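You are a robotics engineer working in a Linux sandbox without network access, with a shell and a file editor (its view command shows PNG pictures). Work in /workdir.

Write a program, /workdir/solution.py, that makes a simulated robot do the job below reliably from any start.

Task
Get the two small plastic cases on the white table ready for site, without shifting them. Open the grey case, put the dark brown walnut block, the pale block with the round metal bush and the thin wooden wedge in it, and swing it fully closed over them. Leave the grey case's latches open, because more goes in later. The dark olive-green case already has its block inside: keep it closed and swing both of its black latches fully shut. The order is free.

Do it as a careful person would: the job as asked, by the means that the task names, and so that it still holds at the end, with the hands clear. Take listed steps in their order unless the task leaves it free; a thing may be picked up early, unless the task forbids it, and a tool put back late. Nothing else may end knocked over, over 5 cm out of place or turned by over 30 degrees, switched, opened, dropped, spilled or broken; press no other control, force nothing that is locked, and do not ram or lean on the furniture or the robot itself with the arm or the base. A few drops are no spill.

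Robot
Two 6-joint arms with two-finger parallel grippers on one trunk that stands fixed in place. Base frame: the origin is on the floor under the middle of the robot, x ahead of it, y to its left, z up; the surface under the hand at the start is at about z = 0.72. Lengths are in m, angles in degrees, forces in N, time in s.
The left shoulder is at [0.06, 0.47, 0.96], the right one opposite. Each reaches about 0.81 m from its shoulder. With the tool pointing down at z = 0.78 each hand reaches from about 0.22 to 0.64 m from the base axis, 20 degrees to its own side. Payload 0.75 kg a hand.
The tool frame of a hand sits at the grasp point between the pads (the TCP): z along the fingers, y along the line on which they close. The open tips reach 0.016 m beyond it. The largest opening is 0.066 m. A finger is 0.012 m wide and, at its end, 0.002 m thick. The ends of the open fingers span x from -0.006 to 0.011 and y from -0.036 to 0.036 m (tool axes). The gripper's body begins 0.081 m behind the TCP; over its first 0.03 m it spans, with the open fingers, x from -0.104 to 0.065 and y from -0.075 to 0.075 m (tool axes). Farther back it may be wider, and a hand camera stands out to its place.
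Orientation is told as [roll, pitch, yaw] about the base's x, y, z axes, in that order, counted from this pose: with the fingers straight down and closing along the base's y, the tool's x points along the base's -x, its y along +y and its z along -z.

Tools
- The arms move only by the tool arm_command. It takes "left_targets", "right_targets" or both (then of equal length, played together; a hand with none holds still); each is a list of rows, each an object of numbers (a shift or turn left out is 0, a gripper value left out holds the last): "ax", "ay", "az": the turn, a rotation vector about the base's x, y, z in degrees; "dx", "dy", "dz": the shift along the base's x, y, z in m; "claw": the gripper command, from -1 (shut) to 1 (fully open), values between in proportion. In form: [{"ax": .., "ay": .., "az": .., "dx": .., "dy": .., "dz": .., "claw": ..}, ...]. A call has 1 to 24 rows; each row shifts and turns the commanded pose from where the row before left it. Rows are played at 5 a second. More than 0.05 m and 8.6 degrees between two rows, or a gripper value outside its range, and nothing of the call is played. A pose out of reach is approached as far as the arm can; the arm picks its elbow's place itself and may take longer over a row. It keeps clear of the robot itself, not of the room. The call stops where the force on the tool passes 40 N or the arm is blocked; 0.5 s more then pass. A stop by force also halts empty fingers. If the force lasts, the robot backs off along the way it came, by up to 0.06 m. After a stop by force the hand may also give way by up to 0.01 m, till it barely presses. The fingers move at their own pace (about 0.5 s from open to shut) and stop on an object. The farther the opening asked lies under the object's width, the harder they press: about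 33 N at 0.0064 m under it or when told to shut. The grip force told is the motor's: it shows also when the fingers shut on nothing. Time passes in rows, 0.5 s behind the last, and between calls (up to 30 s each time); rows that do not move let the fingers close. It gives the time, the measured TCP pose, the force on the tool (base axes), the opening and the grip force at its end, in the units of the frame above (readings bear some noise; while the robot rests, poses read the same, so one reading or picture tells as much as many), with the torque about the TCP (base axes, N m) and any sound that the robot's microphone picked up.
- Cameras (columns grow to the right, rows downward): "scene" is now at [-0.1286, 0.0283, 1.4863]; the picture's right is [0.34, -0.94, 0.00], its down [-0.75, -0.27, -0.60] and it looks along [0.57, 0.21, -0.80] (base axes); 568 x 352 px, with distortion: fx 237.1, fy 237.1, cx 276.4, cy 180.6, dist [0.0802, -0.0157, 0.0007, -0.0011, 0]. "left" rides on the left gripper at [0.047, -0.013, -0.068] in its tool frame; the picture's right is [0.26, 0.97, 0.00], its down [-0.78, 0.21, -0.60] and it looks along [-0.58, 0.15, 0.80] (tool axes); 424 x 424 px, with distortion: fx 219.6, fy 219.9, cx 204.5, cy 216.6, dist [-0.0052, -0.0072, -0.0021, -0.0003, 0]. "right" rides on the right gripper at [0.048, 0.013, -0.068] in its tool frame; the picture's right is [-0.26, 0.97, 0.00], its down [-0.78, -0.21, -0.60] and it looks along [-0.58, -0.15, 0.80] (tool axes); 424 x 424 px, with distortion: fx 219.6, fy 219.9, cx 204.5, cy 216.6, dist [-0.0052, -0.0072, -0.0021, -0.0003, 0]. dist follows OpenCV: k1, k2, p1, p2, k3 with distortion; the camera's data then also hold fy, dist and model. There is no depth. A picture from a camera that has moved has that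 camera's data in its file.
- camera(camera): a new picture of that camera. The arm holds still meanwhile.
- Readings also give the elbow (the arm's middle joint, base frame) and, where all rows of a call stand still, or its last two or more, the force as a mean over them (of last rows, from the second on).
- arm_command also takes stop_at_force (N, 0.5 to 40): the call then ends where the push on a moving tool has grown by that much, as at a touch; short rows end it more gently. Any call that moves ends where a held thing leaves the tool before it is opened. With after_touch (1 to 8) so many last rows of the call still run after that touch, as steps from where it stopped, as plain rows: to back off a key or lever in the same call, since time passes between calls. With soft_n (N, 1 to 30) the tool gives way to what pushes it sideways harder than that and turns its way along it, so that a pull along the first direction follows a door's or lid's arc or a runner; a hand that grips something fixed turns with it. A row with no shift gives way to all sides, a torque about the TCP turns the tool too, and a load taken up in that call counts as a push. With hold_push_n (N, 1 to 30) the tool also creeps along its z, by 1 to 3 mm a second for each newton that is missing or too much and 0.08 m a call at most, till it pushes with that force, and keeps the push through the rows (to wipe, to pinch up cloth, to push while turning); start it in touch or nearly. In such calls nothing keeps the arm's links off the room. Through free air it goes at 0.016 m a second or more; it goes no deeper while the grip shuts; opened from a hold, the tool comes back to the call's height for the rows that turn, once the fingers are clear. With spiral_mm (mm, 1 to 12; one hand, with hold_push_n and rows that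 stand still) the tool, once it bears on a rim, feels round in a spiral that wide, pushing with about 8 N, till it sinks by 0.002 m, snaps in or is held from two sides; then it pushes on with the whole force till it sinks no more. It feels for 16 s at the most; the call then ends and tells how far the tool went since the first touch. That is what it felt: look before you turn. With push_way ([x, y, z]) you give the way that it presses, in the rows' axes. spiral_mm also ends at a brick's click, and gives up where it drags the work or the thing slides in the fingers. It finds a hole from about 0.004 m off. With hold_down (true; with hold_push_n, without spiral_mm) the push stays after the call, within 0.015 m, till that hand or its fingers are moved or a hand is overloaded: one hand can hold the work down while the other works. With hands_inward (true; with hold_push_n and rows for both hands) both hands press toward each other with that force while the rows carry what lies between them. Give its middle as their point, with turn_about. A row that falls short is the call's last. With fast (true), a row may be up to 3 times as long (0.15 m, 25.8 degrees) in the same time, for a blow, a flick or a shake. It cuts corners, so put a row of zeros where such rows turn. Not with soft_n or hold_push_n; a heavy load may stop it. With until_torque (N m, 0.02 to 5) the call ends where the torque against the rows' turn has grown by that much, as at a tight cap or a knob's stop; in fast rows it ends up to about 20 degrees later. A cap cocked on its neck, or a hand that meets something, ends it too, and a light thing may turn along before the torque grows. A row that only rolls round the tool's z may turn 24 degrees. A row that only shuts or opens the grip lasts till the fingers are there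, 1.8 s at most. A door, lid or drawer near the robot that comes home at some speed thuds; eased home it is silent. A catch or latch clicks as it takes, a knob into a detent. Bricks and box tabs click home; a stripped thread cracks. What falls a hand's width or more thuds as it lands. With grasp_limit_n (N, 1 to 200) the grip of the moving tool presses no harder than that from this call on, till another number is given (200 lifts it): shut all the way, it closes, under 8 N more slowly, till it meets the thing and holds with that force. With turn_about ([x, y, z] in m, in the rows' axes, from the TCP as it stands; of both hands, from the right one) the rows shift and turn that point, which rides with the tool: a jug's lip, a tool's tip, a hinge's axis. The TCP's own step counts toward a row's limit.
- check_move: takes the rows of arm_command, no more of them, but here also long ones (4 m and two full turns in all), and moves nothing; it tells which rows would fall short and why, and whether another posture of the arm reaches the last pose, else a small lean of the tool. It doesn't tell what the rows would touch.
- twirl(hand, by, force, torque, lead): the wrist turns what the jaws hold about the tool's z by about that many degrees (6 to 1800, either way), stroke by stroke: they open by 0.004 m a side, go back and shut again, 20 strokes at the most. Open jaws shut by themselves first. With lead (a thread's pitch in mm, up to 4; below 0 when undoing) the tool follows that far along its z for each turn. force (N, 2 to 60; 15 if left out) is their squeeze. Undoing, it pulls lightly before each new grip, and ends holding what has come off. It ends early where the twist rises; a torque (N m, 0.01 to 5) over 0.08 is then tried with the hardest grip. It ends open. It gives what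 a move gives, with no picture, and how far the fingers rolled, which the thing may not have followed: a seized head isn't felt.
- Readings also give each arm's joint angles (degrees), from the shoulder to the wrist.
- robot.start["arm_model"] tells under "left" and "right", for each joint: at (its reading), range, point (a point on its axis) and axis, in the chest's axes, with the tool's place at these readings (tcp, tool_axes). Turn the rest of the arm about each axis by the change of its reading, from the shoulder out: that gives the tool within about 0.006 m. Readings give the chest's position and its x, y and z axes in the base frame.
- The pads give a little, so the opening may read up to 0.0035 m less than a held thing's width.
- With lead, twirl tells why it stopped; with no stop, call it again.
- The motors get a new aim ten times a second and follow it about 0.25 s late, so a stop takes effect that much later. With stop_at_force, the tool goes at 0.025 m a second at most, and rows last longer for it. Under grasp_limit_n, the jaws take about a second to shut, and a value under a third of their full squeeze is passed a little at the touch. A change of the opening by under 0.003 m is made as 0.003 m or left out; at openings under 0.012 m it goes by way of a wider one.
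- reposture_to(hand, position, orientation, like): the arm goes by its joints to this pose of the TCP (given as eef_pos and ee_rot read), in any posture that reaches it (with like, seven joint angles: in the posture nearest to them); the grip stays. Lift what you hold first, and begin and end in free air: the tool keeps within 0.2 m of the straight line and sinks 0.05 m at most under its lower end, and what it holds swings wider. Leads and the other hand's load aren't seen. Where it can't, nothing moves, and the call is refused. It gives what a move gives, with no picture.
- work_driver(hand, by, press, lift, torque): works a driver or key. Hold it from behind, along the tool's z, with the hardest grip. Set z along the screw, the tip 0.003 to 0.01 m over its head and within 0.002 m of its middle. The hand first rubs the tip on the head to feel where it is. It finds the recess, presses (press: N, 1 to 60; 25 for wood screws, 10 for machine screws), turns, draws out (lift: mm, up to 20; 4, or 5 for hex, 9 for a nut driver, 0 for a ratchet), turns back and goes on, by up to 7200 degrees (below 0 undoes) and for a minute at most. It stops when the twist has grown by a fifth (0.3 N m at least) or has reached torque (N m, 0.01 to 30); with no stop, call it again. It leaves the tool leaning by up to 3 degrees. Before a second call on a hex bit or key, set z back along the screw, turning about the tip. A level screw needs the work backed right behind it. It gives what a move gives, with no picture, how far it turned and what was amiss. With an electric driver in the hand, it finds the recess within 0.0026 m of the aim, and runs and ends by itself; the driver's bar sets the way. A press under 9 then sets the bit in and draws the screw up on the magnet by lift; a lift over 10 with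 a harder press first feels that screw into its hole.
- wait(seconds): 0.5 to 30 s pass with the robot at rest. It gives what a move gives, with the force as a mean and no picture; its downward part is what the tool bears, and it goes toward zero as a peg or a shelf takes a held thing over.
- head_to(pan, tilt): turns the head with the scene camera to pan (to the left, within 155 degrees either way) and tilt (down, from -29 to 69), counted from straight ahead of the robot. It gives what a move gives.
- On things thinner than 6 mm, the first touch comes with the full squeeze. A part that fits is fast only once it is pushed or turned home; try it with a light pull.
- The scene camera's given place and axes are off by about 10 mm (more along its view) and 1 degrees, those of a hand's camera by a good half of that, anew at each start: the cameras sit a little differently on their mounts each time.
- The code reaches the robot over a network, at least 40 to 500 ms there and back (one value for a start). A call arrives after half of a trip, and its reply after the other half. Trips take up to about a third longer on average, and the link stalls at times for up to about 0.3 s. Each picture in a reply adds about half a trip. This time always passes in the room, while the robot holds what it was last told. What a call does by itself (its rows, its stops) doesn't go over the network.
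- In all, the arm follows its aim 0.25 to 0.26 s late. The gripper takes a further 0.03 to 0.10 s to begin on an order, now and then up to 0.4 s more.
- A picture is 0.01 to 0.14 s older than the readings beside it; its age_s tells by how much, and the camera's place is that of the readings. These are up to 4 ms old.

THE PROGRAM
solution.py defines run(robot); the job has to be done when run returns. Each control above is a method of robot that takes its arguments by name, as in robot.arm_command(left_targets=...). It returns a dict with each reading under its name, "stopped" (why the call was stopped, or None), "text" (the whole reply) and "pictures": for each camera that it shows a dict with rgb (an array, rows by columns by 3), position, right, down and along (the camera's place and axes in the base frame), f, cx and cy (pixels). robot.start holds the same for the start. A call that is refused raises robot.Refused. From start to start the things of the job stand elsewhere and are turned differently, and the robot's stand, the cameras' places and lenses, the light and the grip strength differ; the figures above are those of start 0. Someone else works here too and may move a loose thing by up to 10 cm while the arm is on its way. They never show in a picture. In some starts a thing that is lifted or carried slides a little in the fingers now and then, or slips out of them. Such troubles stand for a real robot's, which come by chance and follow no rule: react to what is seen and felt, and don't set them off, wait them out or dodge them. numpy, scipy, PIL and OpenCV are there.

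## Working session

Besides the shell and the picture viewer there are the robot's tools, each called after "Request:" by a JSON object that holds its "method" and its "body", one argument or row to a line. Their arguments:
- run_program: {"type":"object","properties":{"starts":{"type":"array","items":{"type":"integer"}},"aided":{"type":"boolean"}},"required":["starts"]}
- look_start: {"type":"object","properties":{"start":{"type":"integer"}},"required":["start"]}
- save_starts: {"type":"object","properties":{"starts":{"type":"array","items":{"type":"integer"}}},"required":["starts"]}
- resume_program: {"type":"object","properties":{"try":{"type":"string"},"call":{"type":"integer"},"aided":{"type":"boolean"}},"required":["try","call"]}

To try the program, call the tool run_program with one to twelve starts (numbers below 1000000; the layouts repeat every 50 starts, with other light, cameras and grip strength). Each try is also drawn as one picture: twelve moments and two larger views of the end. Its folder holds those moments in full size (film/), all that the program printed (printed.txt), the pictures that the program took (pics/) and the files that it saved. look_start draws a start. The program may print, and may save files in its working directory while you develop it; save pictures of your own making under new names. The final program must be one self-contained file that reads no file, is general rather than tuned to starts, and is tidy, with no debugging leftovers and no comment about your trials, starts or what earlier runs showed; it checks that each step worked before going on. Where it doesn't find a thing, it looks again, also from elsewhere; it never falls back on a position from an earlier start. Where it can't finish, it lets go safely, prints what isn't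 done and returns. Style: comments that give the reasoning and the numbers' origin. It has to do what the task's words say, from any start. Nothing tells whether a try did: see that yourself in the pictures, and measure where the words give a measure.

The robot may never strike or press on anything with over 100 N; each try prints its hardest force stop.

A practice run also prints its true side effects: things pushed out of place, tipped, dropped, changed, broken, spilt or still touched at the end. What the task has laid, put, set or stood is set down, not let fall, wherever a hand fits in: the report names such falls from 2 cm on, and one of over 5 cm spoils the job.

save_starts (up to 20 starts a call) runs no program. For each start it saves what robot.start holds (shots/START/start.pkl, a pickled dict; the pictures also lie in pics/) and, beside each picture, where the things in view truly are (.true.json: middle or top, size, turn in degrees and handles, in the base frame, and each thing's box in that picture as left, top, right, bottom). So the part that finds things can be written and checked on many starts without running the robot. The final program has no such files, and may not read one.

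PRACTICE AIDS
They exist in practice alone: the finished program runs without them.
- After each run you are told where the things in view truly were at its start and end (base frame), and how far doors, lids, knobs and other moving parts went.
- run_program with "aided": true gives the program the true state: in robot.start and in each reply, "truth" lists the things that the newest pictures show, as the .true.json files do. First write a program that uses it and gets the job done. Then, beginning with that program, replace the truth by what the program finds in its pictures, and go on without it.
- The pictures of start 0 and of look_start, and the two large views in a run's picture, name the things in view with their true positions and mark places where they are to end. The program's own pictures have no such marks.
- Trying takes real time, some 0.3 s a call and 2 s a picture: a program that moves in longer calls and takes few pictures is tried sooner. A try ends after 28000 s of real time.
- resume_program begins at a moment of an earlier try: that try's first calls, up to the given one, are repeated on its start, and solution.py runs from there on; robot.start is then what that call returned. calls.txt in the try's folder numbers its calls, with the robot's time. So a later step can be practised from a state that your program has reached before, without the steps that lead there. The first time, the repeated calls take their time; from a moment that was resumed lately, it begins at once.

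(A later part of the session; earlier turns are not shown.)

```bash
cd /workdir && sed -n 420,460p src/70_job.py; cat src/60_plan.py; cat src/50_find.py
```

```text
                break
            try:
                mark(self)
                step()
            except (Trouble, self.robot.Refused) as trouble:
                print(f"A step failed: {trouble}.")
                note("TROUBLE", trouble)
                self.withdraw(arm)
                failures -= 1
                if failures == 0:
                    break
                mark(self)
                self.look_again(arm)
        self.travel(arm, survey_poses(arm)[-1], claw=FULL_GAP)

    def olive_step(self):
        return next((functools.partial(self.shut_latch, which) for which in (1, 0) if self.olive.latches[which]), None)

    def grey_step(self):
        if self.loose():
            return self.pack if self.grey.lid > 75 else self.open_lid
        return self.close_lid if self.grey.lid > 1.2 else None

    def undone(self):
        return ([f"the {piece.name} is not in the grey case" for piece in self.loose()]
                + ["the grey case is not closed"] * int(self.grey.lid > 1.2)
                + ["a latch of the olive case is not shut"] * np.count_nonzero(self.olive.latches))


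def run(robot):
    job = Job(robot)
    try:
        job.survey()
        job.persist(job.right, job.olive_step, 3)
        job.persist(job.left, job.grey_step, 8)
    except (Trouble, robot.Refused) as trouble:
        print(f"Stopped: {trouble}.")
    print("Not done: " + "; ".join(job.undone()) + "." if job.undone() else "Done.")


# ---------------------------------------------------------------- planning

CARRY = 0.095       # a lift that takes a piece from the table or the case's floor 0.02 m over the rim


def hand_at(pose, gap):
    return moved(hand(round(gap, 3)), *pose)


def forearm_at(arm, q):
    points = arm.forward(q)[2]
    along = unit(points[3] - points[4])
    side = unit(cross(UP, along))
    return [FOREARM.moved(points[4], np.c_[along, side, cross(along, side)])]


def strain(arm, pose):
    """How awkward a pose is: 0 if easy, inf if out of reach, more with the wrist's axes in line or the elbow stretched.

    With the elbow bent by 45 degrees or less, friction alone reads 30 to 40 N, which can stop a move.
    """
    q = arm.solve(pose)
    if q is None:
        return np.inf
    elbow, wrist = np.degrees(q[[2, 4]])
    return np.inf if elbow < 25 or wrist < 6 else max(max(70 - elbow, 0) ** 2 / 20 ** 2, (20 - wrist) / 14)


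def rest_frame(piece):
    """Axes along, across and up for the face that a piece lies on, in its own frame, and its half sizes along them."""
    rest = max((about("x", angle) for angle in (0, 90, 180, 270)), key=lambda r: (piece.pose[1] @ r)[2, 2])
    return rest, np.abs(rest.T @ piece.size) / 2


class Grasp:
    """A way to hold a piece: the tool's pose in the piece's frame, the width held, and what that costs."""

    def __init__(self, hold, width, depth, cost):
        self.hold, self.width, self.cost = hold, width, cost
        self.depth = depth                                  # of the fingertips under the piece's top
        self.gap = min(width + 0.016, FULL_GAP)             # on the way in
        self.release = min(width + 0.008, FULL_GAP)
        self.room = self.shift = None                       # filled in by best_grasp


def grasps(piece):
    """All grasps that are worth a try, the best first: upright, deep and at the centre of mass."""
    rest, half = rest_frame(piece)
    thin = piece.name == "wedge"
    every = []
    for offset, tilt, height, flip in itertools.product(np.arange(-48, 49, 6) / 1000, range(-40, 41, 10),
                                                        (0.003,) if thin else (0.010, 0.020), (0, 180)):
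        along = piece.middle + offset
        if -half[0] + 0.011 < along < (0.005 if thin else half[0] - 0.011):     # the wedge's thin end is too low
            axes = about("y", tilt) @ about("z", flip) @ TOOL_DOWN
            tip = np.array([along + (0 if thin else 0.016 * axes[0, 2]), 0, height - half[2]])
            every.append(Grasp((rest @ (tip - axes @ FINGERTIP), rest @ axes), 2 * half[1], 2 * half[2] - height,
                               (offset / 0.02) ** 2 + (tilt / 30) ** 2 + (height > 0.012)))
    if piece.name == "bushed block" and piece.pose[1][2, 2] > 0.9:
        for yaw in range(0, 360, 30):       # by the rim of its bush, if there is no room beside it
            axes = about("z", yaw) @ TOOL_DOWN
            every.append(Grasp((np.array([0, 0, 0.026]) - axes @ FINGERTIP, axes), 0.028, 0.018, 4))
    return sorted(every, key=lambda grasp: grasp.cost)


def spots(piece, case, others):
    """Places on the case's floor, 8 mm clear of its walls and the others, as (cost, pose), the cheapest first."""
    (rest, half), thin = rest_frame(piece), piece.name == "wedge"
    grid = np.stack(np.meshgrid(np.arange(-0.255, -0.03, 0.006), np.arange(-0.075, 0.076, 0.006)), -1).reshape(-1, 2)
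    found = []
    for yaw in (0, 180, 90, 270):
        extent = np.abs(about("z", yaw) @ half)[:2]
        low, high = grid - extent, grid + extent
        room = np.minimum(low - INSIDE[:, 0], INSIDE[:, 1] - high).min(1)
        for solid in others:
            corners = case.local(solid.corners)[:, :2]
            room = np.minimum(room, np.maximum(corners.min(0) - high, low - corners.max(0)).max(1))
        axes = case.frame[1] @ about("z", yaw) @ rest.T
        found += [(np.sum(((spot - piece.home) / 0.02) ** 2) + 3 * (yaw % 180 > 0) + 2 * (yaw == 180 and thin),
                   (case.at(np.r_[spot, FLOOR + half[2]]), axes)) for spot in grid[room > 0.008]]
    return sorted(found, key=lambda spot: spot[0])


def squeeze(room, enough):
    """The cost of having less room than enough."""
    return np.inf if room < 0.001 else 8 * max(1 - room / enough, 0) ** 2 + (room < enough)


def way_out(piece, obstacles):
    """The first move of a lift: off the table, and sideways if an open latch or the like overhangs the piece."""
    def swept(a, b):
        return clearance([Solid(np.r_[solid.corners + a, solid.corners + b], 0.01) for solid in piece.solids()], obstacles)

    lift, options = 0.004 * UP, []
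    least = min(swept(lift, lift) - 0.001, 0.005)
    for length, angle in [(0, 0), *itertools.product((0.008, 0.016, 0.024), range(0, 360, 30))]:
        shift = lift + about("z", angle) @ [length, 0, 0]
        if swept(lift, shift) >= least:
            options.append((length / 8 - min(swept(shift, shift + CARRY * UP), 0.010), shift))
    return min(options, key=lambda option: option[0])[1]


def best_spot(arm, hold, gap, free, obstacles, limit=np.inf):
    """The cheapest of the free spots that the hand, holding a piece so, can go down to: (cost, pose)."""
    best, tried = (limit, None), 0
    for cost, spot in free:
        if cost >= best[0] or tried > 60:
            break
        tool = joined(spot, hold)
        wrist = tool[0] - 0.2 * tool[1][:, 2]
        if np.linalg.norm(wrist - arm.points[1]) > 0.595:   # the arm's length from shoulder to wrist
            continue
        tried += 1
        room = clearance(hand_at(tool, gap), obstacles)
        if cost + squeeze(room, 0.012) < best[0]:
            room = min(room, *(clearance(hand_at(raised(tool, rise), gap), obstacles) for rise in (0.05, CARRY)))
            cost += squeeze(room, 0.012) + 2 * max(strain(arm, tool), strain(arm, raised(tool, CARRY)))
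            best = min(best, (cost, spot), key=lambda option: option[0])
    return best


def best_grasp(arm, piece, free, obstacles):
    """The grasp that serves best both for picking the piece up and for setting it down, or None."""
    best, bush, shift = (np.inf, None), piece.solids()[1:], way_out(piece, obstacles)
    for grasp in grasps(piece):
        if not free or grasp.cost + free[0][0] >= best[0]:
            break
        tool = joined(piece.pose, grasp.hold)
        if any(np.linalg.norm(tool[0] - place) < 0.015 for place in piece.banned):
            continue
        room = clearance(hand_at(tool, grasp.gap), obstacles)
        if grasp.cost + squeeze(room, 0.008) >= best[0] or clearance(hand_at(tool, grasp.gap), bush) < 0.006:
            continue
        lifted = [(tool[0] + shift + rise * UP, tool[1]) for rise in (0, 0.015, 0.03, 0.05, CARRY)]
        awkward = max(strain(arm, pose) for pose in (tool, backed(tool, 0.07), lifted[-1]))
        if awkward == np.inf:
            continue
        room = min(room, clearance(forearm_at(arm, arm.solve(tool)), obstacles),
                   *(clearance(hand_at(backed(tool, length), grasp.gap), obstacles) for length in (0.02, 0.045, 0.07)),
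                   *(clearance(hand_at(pose, grasp.width), obstacles) for pose in lifted))
        cost = grasp.cost + squeeze(room, 0.008) + 2 * awkward
        if cost + free[0][0] < best[0]:
            more, spot = best_spot(arm, grasp.hold, grasp.release, free, obstacles, best[0] - cost)
            if spot is not None:
                grasp.room, grasp.shift = room, shift
                best = cost + more, grasp
    return best[1]


# ---------------------------------------------------------------- fitting shapes to pictures

def visible_edges(view, solids, others):
    """Which of the solids' edge points show in a view, and which of these lie on an outline."""
    points, ways = np.vstack([s.points for s in solids]), np.vstack([s.ways for s in solids])
    facing = np.einsum("nkj,nj->nk", ways[:, 1:], view.place - points) > 0
    outline = facing[:, 0] != facing[:, 1]
    crease = facing.all(1) & ((ways[:, 1] * ways[:, 2]).sum(1) < 0.5)
    shown = (outline | crease) & view.sees(points)
    for solid in solids + others:
        shown[shown] = ~solid.hides(points[shown], view.place)
    return shown, outline


def all_points(solids):
    return np.vstack([solid.points for solid in solids])


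def edge_probes(view, solids, others):
    """For the edge points that show: their index, pixel, the way out across the edge, a weight, and whether on an outline."""
    shown, outline = visible_edges(view, solids, others)
    index = np.flatnonzero(shown)
    points, ways = all_points(solids)[index], np.vstack([s.ways for s in solids])[index]
    pixels = view.project(points)
    along = view.project(points + 0.005 * ways[:, 0]) - pixels
    across = unit(along)[:, ::-1] * [1, -1]
    outward = view.project(points + 0.001 * (ways[:, 1] + ways[:, 2])) - pixels
    across[(across * outward).sum(1) < 0] *= -1
    # An edge that is far off or seen end-on tells less, and a crease is fainter than an outline.
    weight = np.minimum(np.linalg.norm(along, axis=1) / 5, 1) * np.where(outline[index], 1, 0.5)
    return index, pixels, across, weight, outline[index]


def edge_profiles(view, probes, reach, colour):
    """How much like an edge the picture is at each half pixel on a line across each edge point (0 to 1)."""
    _, pixels, across, _, outline = probes
    line = pixels[:, None] + across[:, None] * np.arange(-reach - 1, reach + 1.1, 0.5)[:, None]
    along = 1.5 * across[:, None, ::-1] * [1, -1]
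    # Taking the mean along the edge first weakens grain, and edges that run another way.
    values = sum(sample(view.image, line + k * along) for k in (-1, 0, 1)) / 3
    step = np.linalg.norm(values[:, 4:] - values[:, :-4], axis=-1)
    peak = np.maximum(step - gaussian_filter1d(step, 5, axis=1, mode="nearest"), 0)
    profiles = peak / (peak + 0.04)
    if colour:                          # it has to lie inside the edge, and to end at an outline
        inner, outer = (sample(view.tint(colour), line[:, 2:-2] + k * across[:, None]) for k in (-2.5, 2.5))
        profiles *= inner * (1 - 0.6 * outer * outline[:, None])
    return profiles


def fit(views, shape, guess, spread, others=(), colour=None):
    """The state near the guess at which the edges of shape(state) lie best on the pictures' edges.

    spread tells for each number of the state how far off it may be. Returns the state and the
    mean edge strength along the shape there, which is low when the thing isn't there.
    """
    state, spread, chance = np.array(guess, float), np.array(spread, float), np.random.default_rng(0)
    for scale in (1, 0.3):
        solids = shape(state)
        nudged = [all_points(shape(state + step)) for step in np.diag(0.05 * spread)]
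        probes = [edge_probes(view, solids, list(others)) for view in views]
        weights = np.concatenate([probe[3] for probe in probes])
        if weights.sum() < 5:
            return state, 0.0
        # To first order a change of the state slides each point along its line across the edge.
        slopes = np.vstack([np.transpose([((view.project(p[index]) - pixels) * across).sum(1) / 0.05 for p in nudged])
                            for view, (index, pixels, across, *_) in zip(views, probes)])
        swing = np.linalg.norm(slopes, axis=1)
        reach = int(np.clip(2.5 * scale * np.percentile(swing, 80), 5, 50))
        profiles = np.vstack([edge_profiles(view, probe, reach, colour) for view, probe in zip(views, probes)])
        rows = np.arange(len(profiles))
        # Cross-entropy search: draw changes, keep the best, and narrow the draw and the blur together.
        change, cloud = np.zeros(len(state)), np.eye(len(state)) * scale ** 2
        for _ in range(7):
            blur = np.sqrt(np.median(((slopes @ cloud) * slopes).sum(1)))
            table = gaussian_filter1d(profiles, 0.5 + 0.4 * blur, axis=1, mode="constant")
            trials = chance.multivariate_normal(change, cloud, 400)
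            cells = np.rint(2 * (trials @ slopes.T + reach)).astype(int).clip(0, 4 * reach)
            doubt = (((state - guess) / spread + trials) ** 2).sum(1)
            best = trials[np.argsort(-(table[rows, cells] @ weights) * (1 - 0.01 * doubt))[:16]]
            change, cloud = best.mean(0), 0.15 * cloud + np.atleast_2d(np.cov(best.T))
        state = state + change * spread
    cells = np.rint(2 * (slopes @ change + reach)).astype(int).clip(2, 4 * reach - 2)
    strength = np.max([profiles[rows, cells + k] for k in range(-2, 3)], axis=0)
    return state, float(strength @ weights / (weights.sum() + 8))     # a few points alone prove little


def top_view(views, xs, ys, z, picture=lambda view: view.image):
    """The mean of the views, laid on a grid at the height z: what lies at that height is sharp in it."""
    grid = np.stack([*np.meshgrid(xs, ys, indexing="ij"), np.full((len(xs), len(ys)), z)], -1)
    total, weights = 0, 1e-3
    for view in views:
        steep = -unit(grid - view.place)[..., 2]
        weight = (view.sees(grid) * np.maximum(steep - 0.3, 0))[..., None]
        total = total + weight * sample(picture(view), view.project(grid)).reshape(*grid.shape[:2], -1)
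        weights = weights + weight
    return (total / weights).astype(np.float32), weights[..., 0]


def case_guesses(views, case, count=5):
    """Likely states of a shut case, from the outline of its lid anywhere within the arms' reach."""
    cell, z = 0.004, TABLE + case.depth
    xs, ys = np.arange(0.25, 0.95, cell), np.arange(-0.55, 0.65, cell)
    top, _ = top_view(views, xs, ys, z + 0.025)
    top = cv2.GaussianBlur(top, (0, 0), 1)
    slope = np.stack(np.gradient(top, axis=(0, 1)))
    sides = [((x, y), 0) for x in (-0.133, 0.133) for y in np.arange(-0.08, 0.081, 0.004)]
    sides += [((x, y), 1) for y in (-0.102, 0.102) for x in np.arange(-0.112, 0.113, 0.004)]
    yaws, scores = np.arange(-45, 46, 3), []
    for yaw in yaws:
        axes, score = about("z", yaw)[:2, :2], 0
        for way in (0, 1):
            step = np.linalg.norm(np.tensordot(axes[:, way], slope, 1), axis=-1).astype(np.float32)
            outline = np.zeros((91, 91), np.float32)
            for point in (p for p, w in sides if w == way):
                outline[tuple(np.rint(45 + axes @ point / cell).astype(int))] = 1
            score = score + cv2.filter2D(step / (step + 0.02), -1, outline, borderType=cv2.BORDER_CONSTANT)
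        scores.append(score)
    scores, guesses = np.array(scores), []
    for _ in range(count):
        k, i, j = np.unravel_index(scores.argmax(), scores.shape)
        guesses.append(np.r_[np.array([xs[i], ys[j], z]) + about("z", yaws[k]) @ [0.1435, 0, 0], yaws[k]])
        scores[:, max(i - 4, 0):i + 5, max(j - 4, 0):j + 5] = 0
    return guesses


def fit_piece(views, piece, pose, spread, others):
    """Fit a piece's pose; spread holds how far it may be off along x, y, z (m) and about them (degrees)."""
    def posed(state):
        return pose[0] + state[:3], turn(np.radians(state[3:])) @ pose[1]

    state, strength = fit(views, lambda state: piece.solids(posed(state)), np.zeros(6),
                          np.maximum(spread, 1e-6), others, piece.colour)
    if clearance(piece.solids(posed(state)), others) < -0.008:      # it has only borrowed another thing's edges
        strength = 0.0
    return strength, posed(state)


def piece_guesses(views, piece, count=3):
    """Likely poses of a piece, on its foot or on its side, from the patches of its colour."""
    cell = 0.004
    xs, ys = np.arange(0.18, 0.78, cell), np.arange(-0.3, 0.7, cell)
    spots = np.stack(np.meshgrid(*[np.arange(-24, 25) * cell] * 2, indexing="ij"), -1)
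    guesses = []
    for rest in (np.eye(3), about("x", 90)):
        half = np.abs(rest @ piece.size) / 2
        z = TABLE + 0.003 + half[2]         # midway between the table and the case's floor
        top, _ = top_view(views, xs, ys, z, lambda view: view.tint(piece.colour))
        yaws, scores = np.arange(0, 180, 10), []
        for yaw in yaws:
            outside = (np.abs(spots @ about("z", yaw)[:2, :2]) - half[:2]).max(-1)
            inner, border = outside < 0, (outside > 0.004) & (outside < 0.024)
            scores.append(cv2.filter2D(top, -1, (inner / inner.sum() - border / border.sum()).astype(np.float32)))
        scores = np.array(scores)
        for _ in range(count):
            k, i, j = np.unravel_index(scores.argmax(), scores.shape)
            if scores[k, i, j] > 0.2:
                guesses += [(np.array([xs[i], ys[j], z]), about("z", yaws[k]) @ rest @ twin) for twin in piece.twins(rest)]
            scores[:, max(i - 8, 0):i + 9, max(j - 8, 0):j + 9] = 0
    return guesses


def find_piece(views, piece, others):
    """The best fitting pose of a piece anywhere on the table or in the case, with its edge strength."""
    fits = [fit_piece(views, piece, guess, [0.008, 0.008, 0.003, 0, 0, 8], others) for guess in piece_guesses(views, piece)]
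    return max(fits, key=lambda found: found[0], default=(0.0, None))


def follow_piece(views, piece, others):
    """Like find_piece, for near views of a piece that is expected at its last pose but may have been moved.

    Its long edges fit as well when it has been pushed lengthwise, so those places are tried too.
    """
    place, axes = piece.pose
    fits = [fit_piece(views, piece, (place + shift * axes[:, 0], axes), [0.005, 0.005, 0.002, 0, 0, 3], others)
            for shift in np.arange(-6, 7) * 0.016]
    fits.append(find_piece(views, piece, others))
    strength, pose = max(fits, key=lambda found: found[0] + 0.04 * (found[0] and apart(found[1], piece.pose) < 0.012))
    return fit_piece(views, piece, pose, [0.002, 0.002, 0.002, 0, 0, 1.5], others) if strength else (0.0, None)


def tall_things(views, cases):
    """Solids over the wide black patches on the table, such as the tool tote, up to 0.34 m high."""
    cell = 0.005
    xs, ys = np.arange(0.24, 0.8, cell), np.arange(-0.5, 0.85, cell)
    black = top_view(views, xs, ys, TABLE, lambda view: view.tint("black"))[0][..., 0] > 0.9
    grid = np.stack([*np.meshgrid(xs, ys, indexing="ij"), np.full(black.shape, TABLE + 0.04)], -1)
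    for case in cases:
        black &= case.body[0].moved(*case.frame).distance(grid) > 0.06
    count, labels = cv2.connectedComponents(cv2.morphologyEx(black.astype(np.uint8), cv2.MORPH_OPEN, np.ones((11, 11))))
    solids = []
    for label in range(1, count):
        outline = cv2.approxPolyDP(cv2.convexHull(np.argwhere(labels == label).astype(np.int32)), 1, True)[:, 0]
        solids.append(Solid([[xs[i], ys[j], z] for i, j in outline for z in (TABLE, TABLE + 0.34)], 0.01))
    return solids
```

```bash
cd /workdir && cat src/20_view.py src/30_shapes.py
```

```text
# ---------------------------------------------------------------- pictures

# Corners of a hull round one shut finger (tool frame), as measured in the hand's own pictures.
FINGER_HULL = np.array([[0.010, 0, 0.017], [-0.003, -0.001, 0.016], [0.023, 0.025, -0.045], [0.023, 0.045, -0.045],
                        [0.028, -0.001, -0.052], [-0.020, -0.001, -0.06], [-0.025, 0.04, -0.065], [-0.01, -0.001, -0.08]])


def camera_pose(picture):
    """Place of a picture's camera and its axes (columns: right, down, along), as told."""
    axes = np.array([picture["right"], picture["down"], picture["along"]]).T
    return np.array(picture["position"], float), Rotation.from_matrix(axes).as_matrix()


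class View:
    """A picture of a hand's camera together with the pose that it was taken from."""

    def __init__(self, arm, picture):
        self.arm, self.gap = arm, arm.gap
        self.rgb = np.ascontiguousarray(picture["rgb"], np.uint8)
        self.height, self.width = self.rgb.shape[:2]
        self.focal = np.array([picture["f"], picture.get("fy", picture["f"])])
        self.centre = np.array([picture["cx"], picture["cy"]])
        self.dist = np.array(picture.get("dist", np.zeros(5)), float)
        # The told camera pose is fresher than the last move's readings, so take the joints from it.
        place, axes = camera_pose(picture)
        tool = axes @ arm.nominal_mount[1].T
        self.q = arm.polish(place - tool @ arm.nominal_mount[0], tool, arm.q)
        self.locate()
        self.tints = {}
        # The square root evens out the contrast between black plastic and the white table.
        self.image = cv2.GaussianBlur(np.sqrt(self.rgb.astype(np.float32) / 255), (0, 0), 0.7)

    def locate(self):
        """Work out the camera's true pose from the arm's present calibration."""
        self.tcp, self.tool, self.joint_points, self.joint_axes = self.arm.forward(self.q + self.arm.offsets)
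        self.place = self.tcp + self.tool @ self.arm.mount[0]
        self.axes = self.tool @ self.arm.mount[1]
        self._clear = None

    @property
    def clear(self):
        """Mask of the pixels that the hand's own fingers leave free."""
        if self._clear is None:
            mask = np.pad(np.ones((self.height - 6, self.width - 6), np.uint8), 3)
            for side in (1, -1):
                finger = (FINGER_HULL + [0, self.gap / 2, 0]) * [1, side, 1]
                outline = self.project(self.tcp + finger @ self.tool.T).round().astype(np.int32)
                cv2.fillConvexPoly(mask, cv2.convexHull(outline), 0)
            self._clear = mask
        return self._clear

    @property
    def logs(self):
        return np.log(cv2.GaussianBlur(self.rgb.astype(np.float32), (0, 0), 1) + 4)

    def tint(self, colour):
        """How well (0 to 1) each pixel has that colour.

        Against the table's white, log(R/G) and log(G/B) measure 0.25 and 0.17 on walnut, 0.22 and
        0.3 to 0.8 on pale wood and brass, and stay under 0.12 and 0.25 on the cases and the rag.
        """
        if colour not in self.tints:
            logs = self.logs - self.arm.white
            red, yellow = logs[..., 0] - logs[..., 1], logs[..., 1] - logs[..., 2]
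            if colour == "dark":
                margin = np.minimum(red - 0.13, red - yellow + 0.01)
            elif colour == "pale":      # red no longer counts where it is clipped
                margin = np.minimum(np.where(self.rgb[..., 0] > 245, 1, red - 0.12), yellow - np.maximum(red, 0.22))
            else:                       # black
                margin = 0.1 * (-0.9 - logs[..., 1])
            self.tints[colour] = np.clip(0.5 + margin / 0.06, 0, 1).astype(np.float32)
        return self.tints[colour]

    def pixels(self, local):
        """Pixels of points in the camera's frame; far outside the picture for points behind it."""
        z = np.maximum(local[..., 2], 1e-4)
        x, y = np.clip(local[..., 0] / z, -1.8, 1.8), np.clip(local[..., 1] / z, -1.8, 1.8)
        k1, k2, p1, p2, k3 = self.dist
        rr = x * x + y * y
        radial = 1 + rr * (k1 + rr * (k2 + rr * k3))
        bent = np.stack([x * radial + 2 * p1 * x * y + p2 * (rr + 2 * x * x),
                         y * radial + 2 * p2 * x * y + p1 * (rr + 2 * y * y)], -1)
        return bent * self.focal + self.centre

    def project(self, points):
        return self.pixels((points - self.place) @ self.axes)

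    def local_rays(self, pixels):
        """Directions (z = 1) of pixels in the camera's frame."""
        matrix = np.array([[self.focal[0], 0, self.centre[0]], [0, self.focal[1], self.centre[1]], [0, 0, 1]])
        flat = cv2.undistortPoints(np.asarray(pixels, float).reshape(-1, 1, 2), matrix, self.dist)
        return np.c_[flat.reshape(-1, 2), np.ones(len(flat))]

    def on_level(self, pixels, z):
        """Where the pixels' rays meet the height z."""
        rays = self.local_rays(pixels) @ self.axes.T
        return self.place + rays * ((z - self.place[2]) / np.minimum(rays[:, 2], -1e-3))[:, None]

    def sees(self, points):
        """Whether points lie within the picture and clear of the hand's own fingers."""
        return sample(self.clear, self.project(points)) > 0


def sample(image, pixels):
    """Bilinear values of an image at an array of pixels of any shape."""
    flat = np.asarray(pixels, np.float32).reshape(-1, 2)
    count = len(flat)
    flat = np.pad(flat, ((0, 512 - count % 512), (0, 0))).reshape(-1, 512, 2)   # remap wants a 2D map
    values = cv2.remap(image, flat, None, cv2.INTER_LINEAR, borderMode=cv2.BORDER_REPLICATE)
    return values.reshape(-1, *image.shape[2:])[:count].reshape(*pixels.shape[:-1], *image.shape[2:])


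def table_white(views):
    """The logarithm of the table's colour in one camera: the brightest fifth of its pictures."""
    logs = [view.logs.reshape(-1, 3) for view in views]
    return np.median([np.median(v[v.sum(1) > np.percentile(v.sum(1), 80)], 0) for v in logs], 0)


# ---------------------------------------------------------------- shapes

class Solid:
    """A convex body: its corners, its faces' planes, and points along its edges."""

    def __init__(self, corners, spacing=0.005):
        self.corners = np.array(corners, float)
        self.bounds = np.array([self.corners.min(0), self.corners.max(0)])
        hull = ConvexHull(self.corners)
        self.planes = np.unique(hull.equations.round(6), axis=0)
        edges = []
        for face, neighbours in enumerate(hull.neighbors):
            for other in neighbours[neighbours > face]:
                normals = hull.equations[[face, other], :3]
                if normals[0] @ normals[1] < 0.999:
                    a, b = self.corners[np.intersect1d(hull.simplices[face], hull.simplices[other])]
                    count = int(np.ceil(np.linalg.norm(b - a) / spacing))
                    edges += [(a + (b - a) * (k + 0.5) / count, unit(b - a), *normals) for k in range(count)]
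        self.points = np.array(edges)[:, 0]
        self.ways = np.array(edges)[:, 1:]      # for each point: along its edge, and its two faces' normals

    def moved(self, place, axes=np.eye(3)):
        other = copy.copy(self)
        other.corners, other.points = place + self.corners @ axes.T, place + self.points @ axes.T
        other.bounds = np.array([other.corners.min(0), other.corners.max(0)])
        other.ways = self.ways @ axes.T
        normals = self.planes[:, :3] @ axes.T
        other.planes = np.c_[normals, self.planes[:, 3] - normals @ place]
        return other

    def distance(self, points):
        """How far points lie outside (a little too small near edges; below zero inside)."""
        return (points @ self.planes[:, :3].T + self.planes[:, 3]).max(-1)

    def hides(self, points, eye):
        """Whether the straight way from each point to the eye runs through this body."""
        outside = points @ self.planes[:, :3].T + self.planes[:, 3] + 0.0005
        change = (eye - points) @ self.planes[:, :3].T
        crossing = -outside / np.where(np.abs(change) < 1e-9, 1e-9, change)
        enters = np.where(change < 0, crossing, 0).max(-1).clip(0)
        leaves = np.where(change >= 0, crossing, 1).min(-1).clip(None, 1)
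        return enters < leaves


def box(x, y, z, spacing=0.005):
    """A box from its three ranges in mm."""
    return Solid(np.array(list(itertools.product(x, y, z))) / 1000, spacing)


def moved(solids, place, axes=np.eye(3)):
    return [solid.moved(place, axes) for solid in solids]


def clearance(these, those):
    """The smallest distance between two groups of solids, counted up to 0.03 m."""
    least, bounds = 0.03, np.reshape([b.bounds for b in those], (-1, 2, 3))
    for a in these:
        for b, between in zip(those, np.maximum(bounds[:, 0] - a.bounds[1], a.bounds[0] - bounds[:, 1]).max(1)):
            if between < least:
                least = min(least, max(between, min(a.distance(b.points).min(), b.distance(a.points).min())))
    return least


def ring(x, y, radius, z):
    """Corners of a level rectangle with rounded corners; all in mm, the result in m."""
    return [np.array([x[i] + sx * radius * (np.cos(a) - 1), y[j] + sy * radius * (np.sin(a) - 1), z]) / 1000
            for i, sx in enumerate((-1, 1)) for j, sy in enumerate((-1, 1)) for a in np.radians([0, 30, 60, 90])]


@functools.lru_cache(maxsize=None)
def hand(gap):
    """The hand in its tool frame: the task's figures, and the fingers' taper as seen from the other hand."""
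    half = 500 * gap
    finger = np.array([[x, half + y, z] for xs, thick, z in (((-2, 9), 2, 16), ((-26, 27), 25, -45), ((-26, 27), 26, -81))
                       for x in xs for y in (0, thick)]) / 1000
    return [Solid(finger), Solid(finger * [1, -1, 1]), box((-28, 28), (-76, 76), (-105, -80), 0.01),
            box((25, 66), (-30, 30), (-100, -66), 0.01), box((-122, -28), (-45, 45), (-146, -92), 0.01),
            box((-40, 40), (-40, 40), (-235, -105), 0.01)]


FINGERTIP = np.array([0.0035, 0, 0.016])                    # midway between the tips
FOREARM = box((-40, 280), (-40, 40), (-40, 40), 0.02)       # from the wrist towards the elbow
TABLE_TOP = box((150, 1200), (-800, 1000), (1000 * TABLE - 30, 1000 * TABLE), 1)

# The two cases are one make, with bodies of different depth. They were measured in close pictures.
# Their frame lies in the middle of the hinge: x from the latches to the hinge, z up.
LID = [Solid(ring((-282.5, -4.5), (-104, 104), 18, 0) + ring((-281.5, -5.5), (-103, 103), 18, 22)
             + ring((-270.5, -16.5), (-92.5, 92.5), 10, 29), 0.008),
       box((-293.5, -281.5), (-35, 35), (7, 12.5))]                                         # its lip
LATCH = [box((-1, 3), (-20.5, 20.5), (-2, 54)), box((-9.5, -1), (-15.5, 15.5), (49, 54))]   # upright, about its pivot
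LATCH_PIVOTS = np.array([[-0.2915, 0.0705, -0.038], [-0.2915, -0.0705, -0.038]])
LATCH_OPEN = 70
FLOOR = -0.068                              # of the grey case
INSIDE = np.array([[-0.272, -0.015], [-0.094, 0.094]])


class Case:
    """A case where it stands, with the angles (degrees) of its lid and latches."""

    def __init__(self, name, depth):
        self.name, self.depth = name, depth / 1000
        self.state = np.zeros(4)                # the hinge's place, and the yaw in degrees
        self.lid, self.latches = 0.0, [LATCH_OPEN] * 2
        deep, handle = (-depth, -1), -depth / 2 - 8
        self.walls = [box((-286, -272), (-100, 100), deep, 0.008), box((-15, -3), (-100, 100), deep, 0.008),
                      box((-280, 0), (94, 108), deep, 0.008), box((-280, 0), (-108, -94), deep, 0.008)]
        self.body = [box((-277, -10), (-102, 102), deep, 0.008), box((-262, -22), (-108, 108), (-9, -1), 0.008),
                     box((-288, -276), (-87, 87), (-9, -1))]
        self.front = [Solid([np.array([-318.5 + 8 * np.cos(a), y, handle + 8 * np.sin(a)]) / 1000
                             for a in np.arange(8) * np.pi / 4 for y in (-51, 51)])]
        for side in (1, -1):                    # the ribs on either side of a latch
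            self.front += [box((-291, -276), (41 * side, 48 * side), (8 - depth, -5)),
                           box((-291, -274), (92.5 * side, 101 * side), (8 - depth, -4))]

    @property
    def frame(self):
        return self.state[:3], about("z", self.state[3])

    def at(self, point):
        place, axes = self.frame
        return place + axes @ point

    def local(self, points):
        place, axes = self.frame
        return (points - place) @ axes

    def lid_solids(self):
        place, axes = self.frame
        return moved(LID, place, axes @ about("y", self.lid))

    def latch_solids(self, which):
        return moved(LATCH, self.at(LATCH_PIVOTS[which]), self.frame[1] @ about("y", -self.latches[which]))

    def solids(self):
        body = self.walls if self.lid > 30 else self.body
        return self.lid_solids() + self.latch_solids(0) + self.latch_solids(1) + moved(body + self.front, *self.frame)

    def put(self, state=None, lid=None, latches=None):
        """A copy of the case, changed."""
        other = copy.copy(self)
        other.state = self.state if state is None else np.array(state, float)
        other.lid = self.lid if lid is None else lid
        other.latches = self.latches if latches is None else latches
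        return other


def disc(radius, z):
    return Solid([np.array([radius * np.cos(a), radius * np.sin(a), h]) / 1000
                  for a in np.arange(12) * np.pi / 6 for h in z])


class Piece:
    """One of the things that go into the case. Its frame lies in its middle: x along it, z up."""

    def __init__(self, name, colour, least, size, home, shape=None, middle=0.0):
        self.name, self.colour, self.size = name, colour, np.array(size) / 1000
        self.least = least                                          # the edge strength that counts as seeing it
        self.home, self.middle = np.array(home) / 1000, middle      # its place in the case; where along it to grip
        self.shape = shape or [box(*[(-side / 2, side / 2) for side in size])]
        self.pose, self.banned = None, []                           # and tool places where a grasp has failed

    def solids(self, pose=None):
        return moved(self.shape, *(pose or self.pose))

    def at_home(self, case):
        return self.solids(joined(case.frame, (np.r_[self.home, FLOOR + self.size[2] / 2], np.eye(3))))

    def twins(self, rest):
        """Turns that look alike from above when the piece rests that way, but are not."""
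        if self.name == "wedge" or (self.name == "bushed block" and rest[2, 2] < 0.5):
            return [np.eye(3), rest.T @ about("z", 180) @ rest]
        return [np.eye(3)]


def pieces():
    wedge = Solid(np.array([[x, y, z] for x, top in ((-45, 9), (45, -6)) for y in (-15, 15) for z in (-9, top)]) / 1000)
    bushed = [box((-40, 40), (-30, 30), (-20, 20)), disc(14, (41, 44)), disc(10, (20, 41))]
    return [Piece("wedge", "pale", 0.36, (90, 30, 18), (-147, -39), [wedge], -0.015),
            Piece("bushed block", "pale", 0.28, (80, 60, 40), (-219, 21), bushed),
            Piece("walnut block", "dark", 0.45, (130, 60, 40), (-99, 21))]
```

```bash
cd /workdir && cat src/40_calib.py; cat dev/spy.py dev/build.py dev/digest.py; ls dev; ls; ls runs 2>/dev/null | tail
```

```text
# ---------------------------------------------------------------- calibration

# An open finger's outline as its camera sees it (tool frame): outer ridge, tip edge, inner edge.
FINGER_OUTLINE = np.array([[0.0142, 0.0447, -0.012], [0.0084, 0.0334, 0.0152],
                           [-0.0007, 0.0326, 0.0135], [-0.012, 0.0355, -0.02]])


def fit_mount(arm, views):
    """Find where the camera sits from the outline of the open fingers; returns the fit's weights.

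    The fingers are the one thing that stays dark in the same pixels of all views.
    """
    light = np.percentile([view.rgb.mean(2) for view in views], 80, axis=0).astype(np.float32)
    light = cv2.resize(light, None, fx=3, fy=3, interpolation=cv2.INTER_CUBIC)
    dark = cv2.morphologyEx((light < 70).astype(np.uint8), cv2.MORPH_OPEN, np.ones((9, 9)))
    _, labels = cv2.connectedComponents(1 - dark)
    room = (labels == np.argmax(np.bincount(labels[labels > 0]))).astype(np.uint8)     # fills the fingers' windows
    distance = cv2.distanceTransform(room, cv2.DIST_L2, 5) - cv2.distanceTransform(1 - room, cv2.DIST_L2, 5)
    distance = cv2.GaussianBlur(distance, (0, 0), 1.5) / 3
    ridge, near, far, inner = FINGER_OUTLINE
    points = np.r_[np.linspace(ridge, near, 12)[:-1], np.linspace(near, far, 6)[1:-1], np.linspace(far, inner, 12)[1:]]
    points = np.r_[points, points * [1, -1, 1]]

    def mount(change):
        return arm.nominal_mount[0] + change[:3], turn(change[3:]) @ arm.nominal_mount[1]

    def misses(change):
        place, axes = mount(change)
        return sample(distance, views[0].pixels((points - place) @ axes) * 3 + 1)

    # The task puts a hand camera's error at a good half of 10 mm and 1 degree.
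    loose, change = np.diag([0.006 ** -2] * 3 + [0.01 ** -2] * 3), np.zeros(6)
    for tolerance in (20, 20, 10, 10, 5, 5, 2, 2, 1, 1, 1, 1):
        miss = misses(change)
        slopes = np.array([misses(change + step) - misses(change - step) for step in 3e-4 * np.eye(6)]).T / 6e-4
        weight = 1 / (1 + (miss / tolerance) ** 2) / 0.75 ** 2
        normal = slopes.T @ (weight[:, None] * slopes) + loose
        change -= np.linalg.solve(normal, slopes.T @ (weight * miss) + loose @ change)
    if np.median(np.abs(misses(change))) > 0.6:
        arm.mount = arm.nominal_mount
        return loose
    arm.mount = mount(change)
    return np.linalg.inv(np.linalg.inv(normal) + np.diag([0.0002 ** 2] * 3 + [0.003 ** 2] * 3))


def feature_tracks(views):
    """Spots that show in three or more views, each as a list of (view's index, ray)."""
    sift = cv2.SIFT_create(contrastThreshold=0.008, enable_precise_upscale=True)
    rays, looks = [], []
    for view in views:
        grey = (255 * np.sqrt(cv2.cvtColor(view.rgb, cv2.COLOR_RGB2GRAY) / 255)).astype(np.uint8)
        clear = cv2.erode(view.clear, np.ones((5, 5), np.uint8))
        spots, look = sift.detectAndCompute(grey, clear)
        if len(spots) < 2:
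            rays.append(np.zeros((0, 3)))
            looks.append(None)
            continue
        rays.append(view.local_rays([s.pt for s in spots]))
        looks.append(np.sqrt(look / look.sum(1, keepdims=True)))
    parent = {}

    def root(key):
        while parent.setdefault(key, key) != key:
            key = parent[key]
        return key

    matcher = cv2.BFMatcher()
    for a, b in itertools.combinations([k for k, look in enumerate(looks) if look is not None], 2):
        pairs = np.array([(m.queryIdx, m.trainIdx) for m, n in matcher.knnMatch(looks[a], looks[b], k=2)
                          if m.distance < 0.78 * n.distance])
        if len(pairs) < 12:
            continue
        _, fits = cv2.findEssentialMat(rays[a][pairs[:, 0], :2], rays[b][pairs[:, 1], :2], np.eye(3),
                                       cv2.RANSAC, 0.999, 1.0 / views[a].focal[0])
        if fits is not None and fits.sum() >= 12:
            for i, j in pairs[fits.ravel() > 0]:
                parent[root((a, i))] = root((b, j))
    groups = {}
    for key in list(parent):
        groups.setdefault(root(key), []).append(key)
    return [[(k, rays[k][i]) for k, i in group] for group in groups.values()
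            if len(group) >= 3 and len({k for k, _ in group}) == len(group)]


def adjust_bundle(arms, views, mount_weights):
    """Fit each arm's joint offsets and camera mount so that the tracked spots' rays meet.

    The mounts start from what the fingers told, and mount_weights says how firmly. Each view also
    gets a little play of its own, for the readings' rounding. Returns the share of rays that fit
    within a pixel and, for each arm, how far (m) a fingertip may still be off.
    """
    tracks = feature_tracks(views)
    if len(tracks) < 30:
        return 0.0, [1.0] * len(arms)
    which = np.array([k for track in tracks for k, _ in track])
    spot = np.array([n for n, track in enumerate(tracks) for _ in track])
    seen = np.array([ray for track in tracks for _, ray in track])
    count, shared, focal = len(views), 12 * len(arms), views[0].focal[0]
    first_mounts = [arm.mount for arm in arms]
    prior = np.zeros((shared + 6 * count,) * 2)
    for n, weight in enumerate(mount_weights):
        prior[12 * n:12 * n + 6, 12 * n:12 * n + 6] = np.diag(1 / np.radians([1.2, 1.2, 1.2, 3, 3, 3]) ** 2)
        prior[12 * n + 6:12 * n + 12, 12 * n + 6:12 * n + 12] = weight
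    prior[shared:, shared:] = np.diag(np.tile([0.0003 ** -2] * 3 + [0.0007 ** -2] * 3, count))
    state = np.zeros(len(prior))

    def cameras():
        for n, arm in enumerate(arms):
            own = state[12 * n:12 * n + 12]
            arm.offsets = own[:6].copy()
            arm.mount = (first_mounts[n][0] + own[6:9], turn(own[9:]) @ first_mounts[n][1])
        effect = np.c_[np.zeros((6 * count, shared)), np.eye(6 * count)]
        for k, view in enumerate(views):
            view.locate()
            block = effect[6 * k:6 * k + 6, 12 * arms.index(view.arm):]
            block[:3, :6] = cross(view.joint_axes, view.place - view.joint_points).T
            block[3:, :6] = view.joint_axes.T
            block[:3, 6:9] = block[3:, 9:12] = view.tool
        play = state[shared:].reshape(-1, 6)
        return (np.array([v.place + p[:3] for v, p in zip(views, play)])[which],
                np.array([turn(p[3:]) @ v.axes for v, p in zip(views, play)])[which], effect)

    def total(index, values, length):
        out = np.zeros((length,) + values.shape[1:])
        np.add.at(out, index, values)
        return out

    for tolerance in (20, 8, 3, 1, 0.6):        # pixels; it narrows as the fit closes in
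        places, axes, _ = cameras()
        ways = unit(np.einsum("nij,nj->ni", axes, seen))
        across = np.eye(3) - ways[:, :, None] * ways[:, None, :]
        points = np.linalg.solve(total(spot, across, len(tracks)) + 1e-9 * np.eye(3),
                                 total(spot, across @ places[:, :, None], len(tracks)))[:, :, 0]
        for _ in range(5):
            places, axes, effect = cameras()
            reach = points[spot] - places
            local = np.einsum("ni,nij->nj", reach, axes)
            depth = np.maximum(local[:, 2], 0.05)
            miss = (local[:, :2] / depth[:, None] - seen[:, :2]) * focal
            size = np.linalg.norm(miss, axis=1)
            weight = (local[:, 2] > 0.05) / (1 + (size / tolerance) ** 2) / 0.4 ** 2
            lens = np.concatenate([np.broadcast_to(np.eye(2), (len(miss), 2, 2)),
                                   -local[:, :2, None] / depth[:, None, None]], 2) * (focal / depth)[:, None, None]
            by_point = lens @ axes.transpose(0, 2, 1)
            by_camera = np.concatenate([-by_point, cross(by_point, reach[:, None, :])], 2)
            point_t, camera_t = (weight[:, None, None] * j.transpose(0, 2, 1) for j in (by_point, by_camera))
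            # The spots are taken out of the normal equations (Schur complement).
            own = total(spot, point_t @ by_point, len(tracks))
            own = np.linalg.inv(own + np.eye(3) * (1 + 1e-6 * np.trace(own, axis1=1, axis2=2))[:, None, None])
            pull = total(spot, point_t @ miss[:, :, None], len(tracks))
            link = total(spot * count + which, camera_t @ by_point, len(tracks) * count).reshape(-1, 6 * count, 3)
            normal = -np.einsum("pij,pkj->ik", link @ own, link, optimize=True)
            for k, block in enumerate(total(which, camera_t @ by_camera, count)):
                normal[6 * k:6 * k + 6, 6 * k:6 * k + 6] += block
            slope = total(which, camera_t @ miss[:, :, None], count).ravel() - (link @ own @ pull).sum(0).ravel()
            normal = effect.T @ normal @ effect + prior
            step = -np.linalg.solve(normal, effect.T @ slope + prior @ state)
            state += step
            points -= (own @ (pull + link.transpose(0, 2, 1) @ (effect @ step)[:, None]))[:, :, 0]
    cameras()
    spread, doubts = np.linalg.inv(normal), []
    for n, arm in enumerate(arms):
        view = next(v for v in views if v.arm is arm)
        lever = cross(view.joint_axes, view.tcp - view.joint_points).T
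        doubts.append(float(np.sqrt(np.trace(lever @ spread[12 * n:12 * n + 6, 12 * n:12 * n + 6] @ lever.T))))
    return float(np.mean(size < 1)), doubts


def calibrate(arms, views):
    """Calibrate the arms from views of the table; says whether the views agree well enough to trust it."""
    own = [[view for view in views if view.arm is arm] for arm in arms]
    weights = [fit_mount(arm, its) for arm, its in zip(arms, own)]
    for view in views:
        view.locate()
    share, doubts = adjust_bundle(arms, views, weights)
    note("calibration", round(share, 2), np.round(doubts, 4))
    good = share > 0.7 and max(doubts) < 0.003
    for arm, its in zip(arms, own):
        arm.white = table_white(its)
        arm.offsets *= good
    return good


import pickle, time
np.set_printoptions(suppress=True, linewidth=200)
T0 = time.process_time()
def fmt(x):
    if isinstance(x, tuple) and len(x) == 2 and getattr(x[1], 'shape', 0) == (3, 3):
        return f"{(x[0]*1000).round(1)} yaw {np.degrees(np.arctan2(x[1][1,0],x[1][0,0])):.1f} tilt {np.degrees(np.arccos(np.clip(x[1][2,2],-1,1))):.1f}"
    return str(x)
def note(*a): print(f"[{SPY.clock:.0f} c{SPY.calls}]", *map(fmt, a), file=open('notes.txt', 'a'))
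def brief(T, names):
    T = T['things'] if isinstance(T, dict) else T
    return ' | '.join(f"{t['name'][:5]+t['name'][-4:]} " + (f"{t['now']}" if 'now' in t else f"{(np.array(t['centre'])*1000).round().astype(int)} {t.get('yaw')} {t.get('tilt')}") for t in T if any(n in t['name'] for n in names) and 'inside' not in t['name'])
WATCH = ['pull jig']
def note_truth(arm, target, cam='scene'):
    p, R = arm.pose
    s = f"err {((p-target[0])*1000).round(1)} {np.degrees(turn_between(target[1],R)).round(1)} F {arm.force} gap {arm.gap}"
    if 'truth' in SPY.start: s += ' ' + brief(SPY.camera(camera=cam)['truth'], WATCH)
    note('   ', s)
def truth_of(piece): return 'TRUE ' + brief(getattr(SPY, 'truth', []), {'wedge': ['oak wedge'], 'bushed block': ['bush'], 'walnut block': ['rough walnut']}[piece.name])
class Spy:
    truth = []
    def __init__(s, robot): s.robot, s.start, s.Refused, s.calls, s.clock, s.log = robot, robot.start, robot.Refused, 0, 0, []
    def __getattr__(s, name):
        def call(**kw):
            o = getattr(s.robot, name)(**kw); s.calls += 1; s.clock = o.get('clock', s.clock)
            if 'truth' in o and name == 'camera': s.truth = o['truth']
            if o.get('stopped'): note('STOPPED', o['stopped'][:150])
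            extra = {k: v for k, v in o.items() if k not in s.start and k not in ('heard', 'truth', 'stopped', 'pictures') and 'joints allow' not in k}
            odd = [l for l in o['text'].split('\n') if l.split(':')[0] not in o and l]
            if (extra or odd) and name != 'camera': note('EXTRA', extra, odd)
            if o.get('heard'): note('HEARD', o['heard'])
            return o
        return call
VIEWS = []
_init = View.__init__
def _keep(self, arm, picture):
    _init(self, arm, picture); VIEWS.append((SPY.calls, arm.side, picture, self.q, self.gap))
View.__init__ = _keep
MOVES = []
_move = Arm.move
def _logged(self, *poses, **kw):
    q0, sag = self.q.copy(), self.sag.copy(); r = _move(self, *poses, **kw)
    MOVES.append(dict(call=SPY.calls, side=self.side, q0=q0, q1=self.q.copy(), cmd=self.inverse(*self.command, self.q)[0], want=self.inverse(*poses[-1], self.q + self.offsets)[0] - self.offsets, sag=sag, n=len(poses), err=self.pose[0] - poses[-1][0], F=self.force, T=self.reply[self.side + '_wrist_torque'], gap=self.gap, kw=kw, r=r))
    return r
Arm.move = _logged
def state_of(job):
    return dict(arms={a.side: {k: getattr(a, k) for k in ('offsets', 'mount', 'white', 'sag', 'lead', 'slack', 'command', 'nominal_mount', 'at', 'points', 'axes', 'tcp', 'tool', 'limits')} for a in (job.left, job.right)},
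                cases=[(c.state, c.lid, c.latches) for c in (job.grey, job.olive)], pieces=[p.pose for p in job.pieces], clutter=[c.corners for c in job.clutter])
STATES = {}
def mark(job): STATES[SPY.calls] = copy.deepcopy(state_of(job)); note('mark', brief(getattr(SPY, 'truth', []), ['jig case']).replace('lid','l').replace('case','c'))
def restore(robot, folder, call):
    start, states, _ = pickle.load(open(f'/workdir/runs/{folder}/log.pkl', 'rb')); S = states[call]
    start = pickle.load(open(f'/workdir/shots/{int(folder.split("start")[1])}/start.pkl', 'rb'))
    now = robot.start; robot.start = start; job = Job(robot); robot.start = now
    for a in (job.left, job.right):
        a.__dict__.update(S['arms'][a.side])
        if a.side + '_eef_pos' in now: a.note(now)
        else: a.note(robot.wait(seconds=0.5))
    for c, v in zip((job.grey, job.olive), S['cases']): c.state, c.lid, c.latches = v
    for p, v in zip(job.pieces, S['pieces']): p.pose = v
    job.clutter = [Solid(c, 0.01) for c in S['clutter']]; robot.calls = call
    return job
job_run = run
def main(robot): job_run(robot)
def run(robot):
    global SPY
    SPY = Spy(robot)
    try: main(SPY)
    except Exception:
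        import traceback; note(traceback.format_exc(limit=-4)); print(traceback.format_exc()[-150:])
    pickle.dump((robot.start, STATES, VIEWS), open('log.pkl', 'wb')); pickle.dump(MOVES, open('moves.pkl', 'wb')); print('cpu', round(time.process_time() - T0))
import glob,sys
parts=[open(f).read() for f in sorted(glob.glob('/workdir/src/*.py'))]
parts+=[open(f).read() for f in sys.argv[1:]]
open('/workdir/solution.py','w').write(''.join(parts))
"""Short digest of a run's notes: python3 dev/digest.py 023"""
import sys,glob,re,numpy as np
for d in sorted(glob.glob(f'/workdir/runs/{sys.argv[1]}_start*'),key=lambda d:int(d.split('start')[1])):
    L=open(d+'/notes.txt').read().split('\n'); print('==',d.split('/')[-1]); out=[]; cur=None; feel=[]; low={}
    for l in L:
        m=re.match(r'\[(\d+) (c\d+)\] +(.*)',l)
        if not m:
            if l: print('  ',l[:160])
            continue
        t,c,r=m.groups(); f=lambda x:[float(v) for v in re.findall(r'-?\d+\.?\d*',x)]
        if r.startswith('calib'): out.append('cal %.2f'%f(r)[0])
        elif r.startswith(('grey case','olive case')): out.append('%.2f'%f(r)[-1])
        elif r.startswith('refit'): v=f(r); out.append('rf %.0f/%.2f'%(np.linalg.norm(v[:3]),v[-1]))
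        elif r.startswith('latch'): out.append('L%d'%f(r)[1])
        elif r.startswith('lid'): v=f(r); out.append('lid %.1f/%.2f'%(v[0],v[-1]))
        elif r.startswith('pack'): cur=r.split()[1]; v=f(r); out.append('\n   %s %s c%.0f r%.0f s%.0f'%(c,cur,v[0],v[1],np.hypot(*v[-3:-1])))
        elif r.startswith(('near','in hand','set','walnut','bushed','wedge')):
            if r.startswith('near') and r.split()[1]!=cur: continue
            a,b=r.split('TRUE'); p=re.findall(r'\[([^\]]*)\] yaw',a); q=re.findall(r'\[([^\]]*)\]',b)
            e='%.0f'%np.linalg.norm(np.array(f(p[0]))-f(q[0])) if p and q else '?'
            if r.startswith('in hand'): v=f(a); out.append('h%.2f e%s'%(v[4],e)+(' SLID%s'%v[:4] if max(np.abs(v[:4]))>4 else ''))
            else: out.append('%s%.2f e%s'%(r[0],f(a)[-1],e))
        elif r.startswith('feel'):
            v=f(r)
            if max(np.abs(v[:3]))>4.2: out.append('feel%s'%v[:3])
        elif r.startswith('pinch'): out.append(r)
        elif r.startswith('pull'): v=f(r); out.append('%.0f:%.0f'%(v[0]*1000,v[3]))
        elif r.startswith(('mark','gap','HEARD click')): pass
        else: out.append('\n   !! %s %s'%(c,r[:150]))
    print('  ',' '.join(out))
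a.txt
b.txt
base0.py
build.py
collect.py
dbg.py
digest.py
e1.py
e2.py
e3.py
e4.py
e5.py
e6.py
kin.py
lib.py
log3.pkl
log4.pkl
m1.png
m2.png
mont.py
mounts.pkl
mounts2.pkl
mounts3.pkl
ov.py
pm.py
sfm.py
sfm0.pkl
spy.py
summ.py
t1.py
t10.py
t11.py
t12.py
t13.py
t14.py
t15.py
t16.py
t17.py
t18.py
t19.py
t2.py
t20.py
t21.py
t22.py
t23.py
t24.py
t25.py
t26.py
t27.py
t28.py
t29.py
t3.py
t30.py
t31.py
t32.py
t33.py
t34.py
t35.py
t36.py
t4.py
t5.py
t6.py
t7.py
t8.py
t9.py
dev
pics
runs
shots
solution.py
src
start0
022_start10
023_start1
023_start2
023_start3
023_start4
023_start5
023_start6
024_start6
025_start6
026_start6
```

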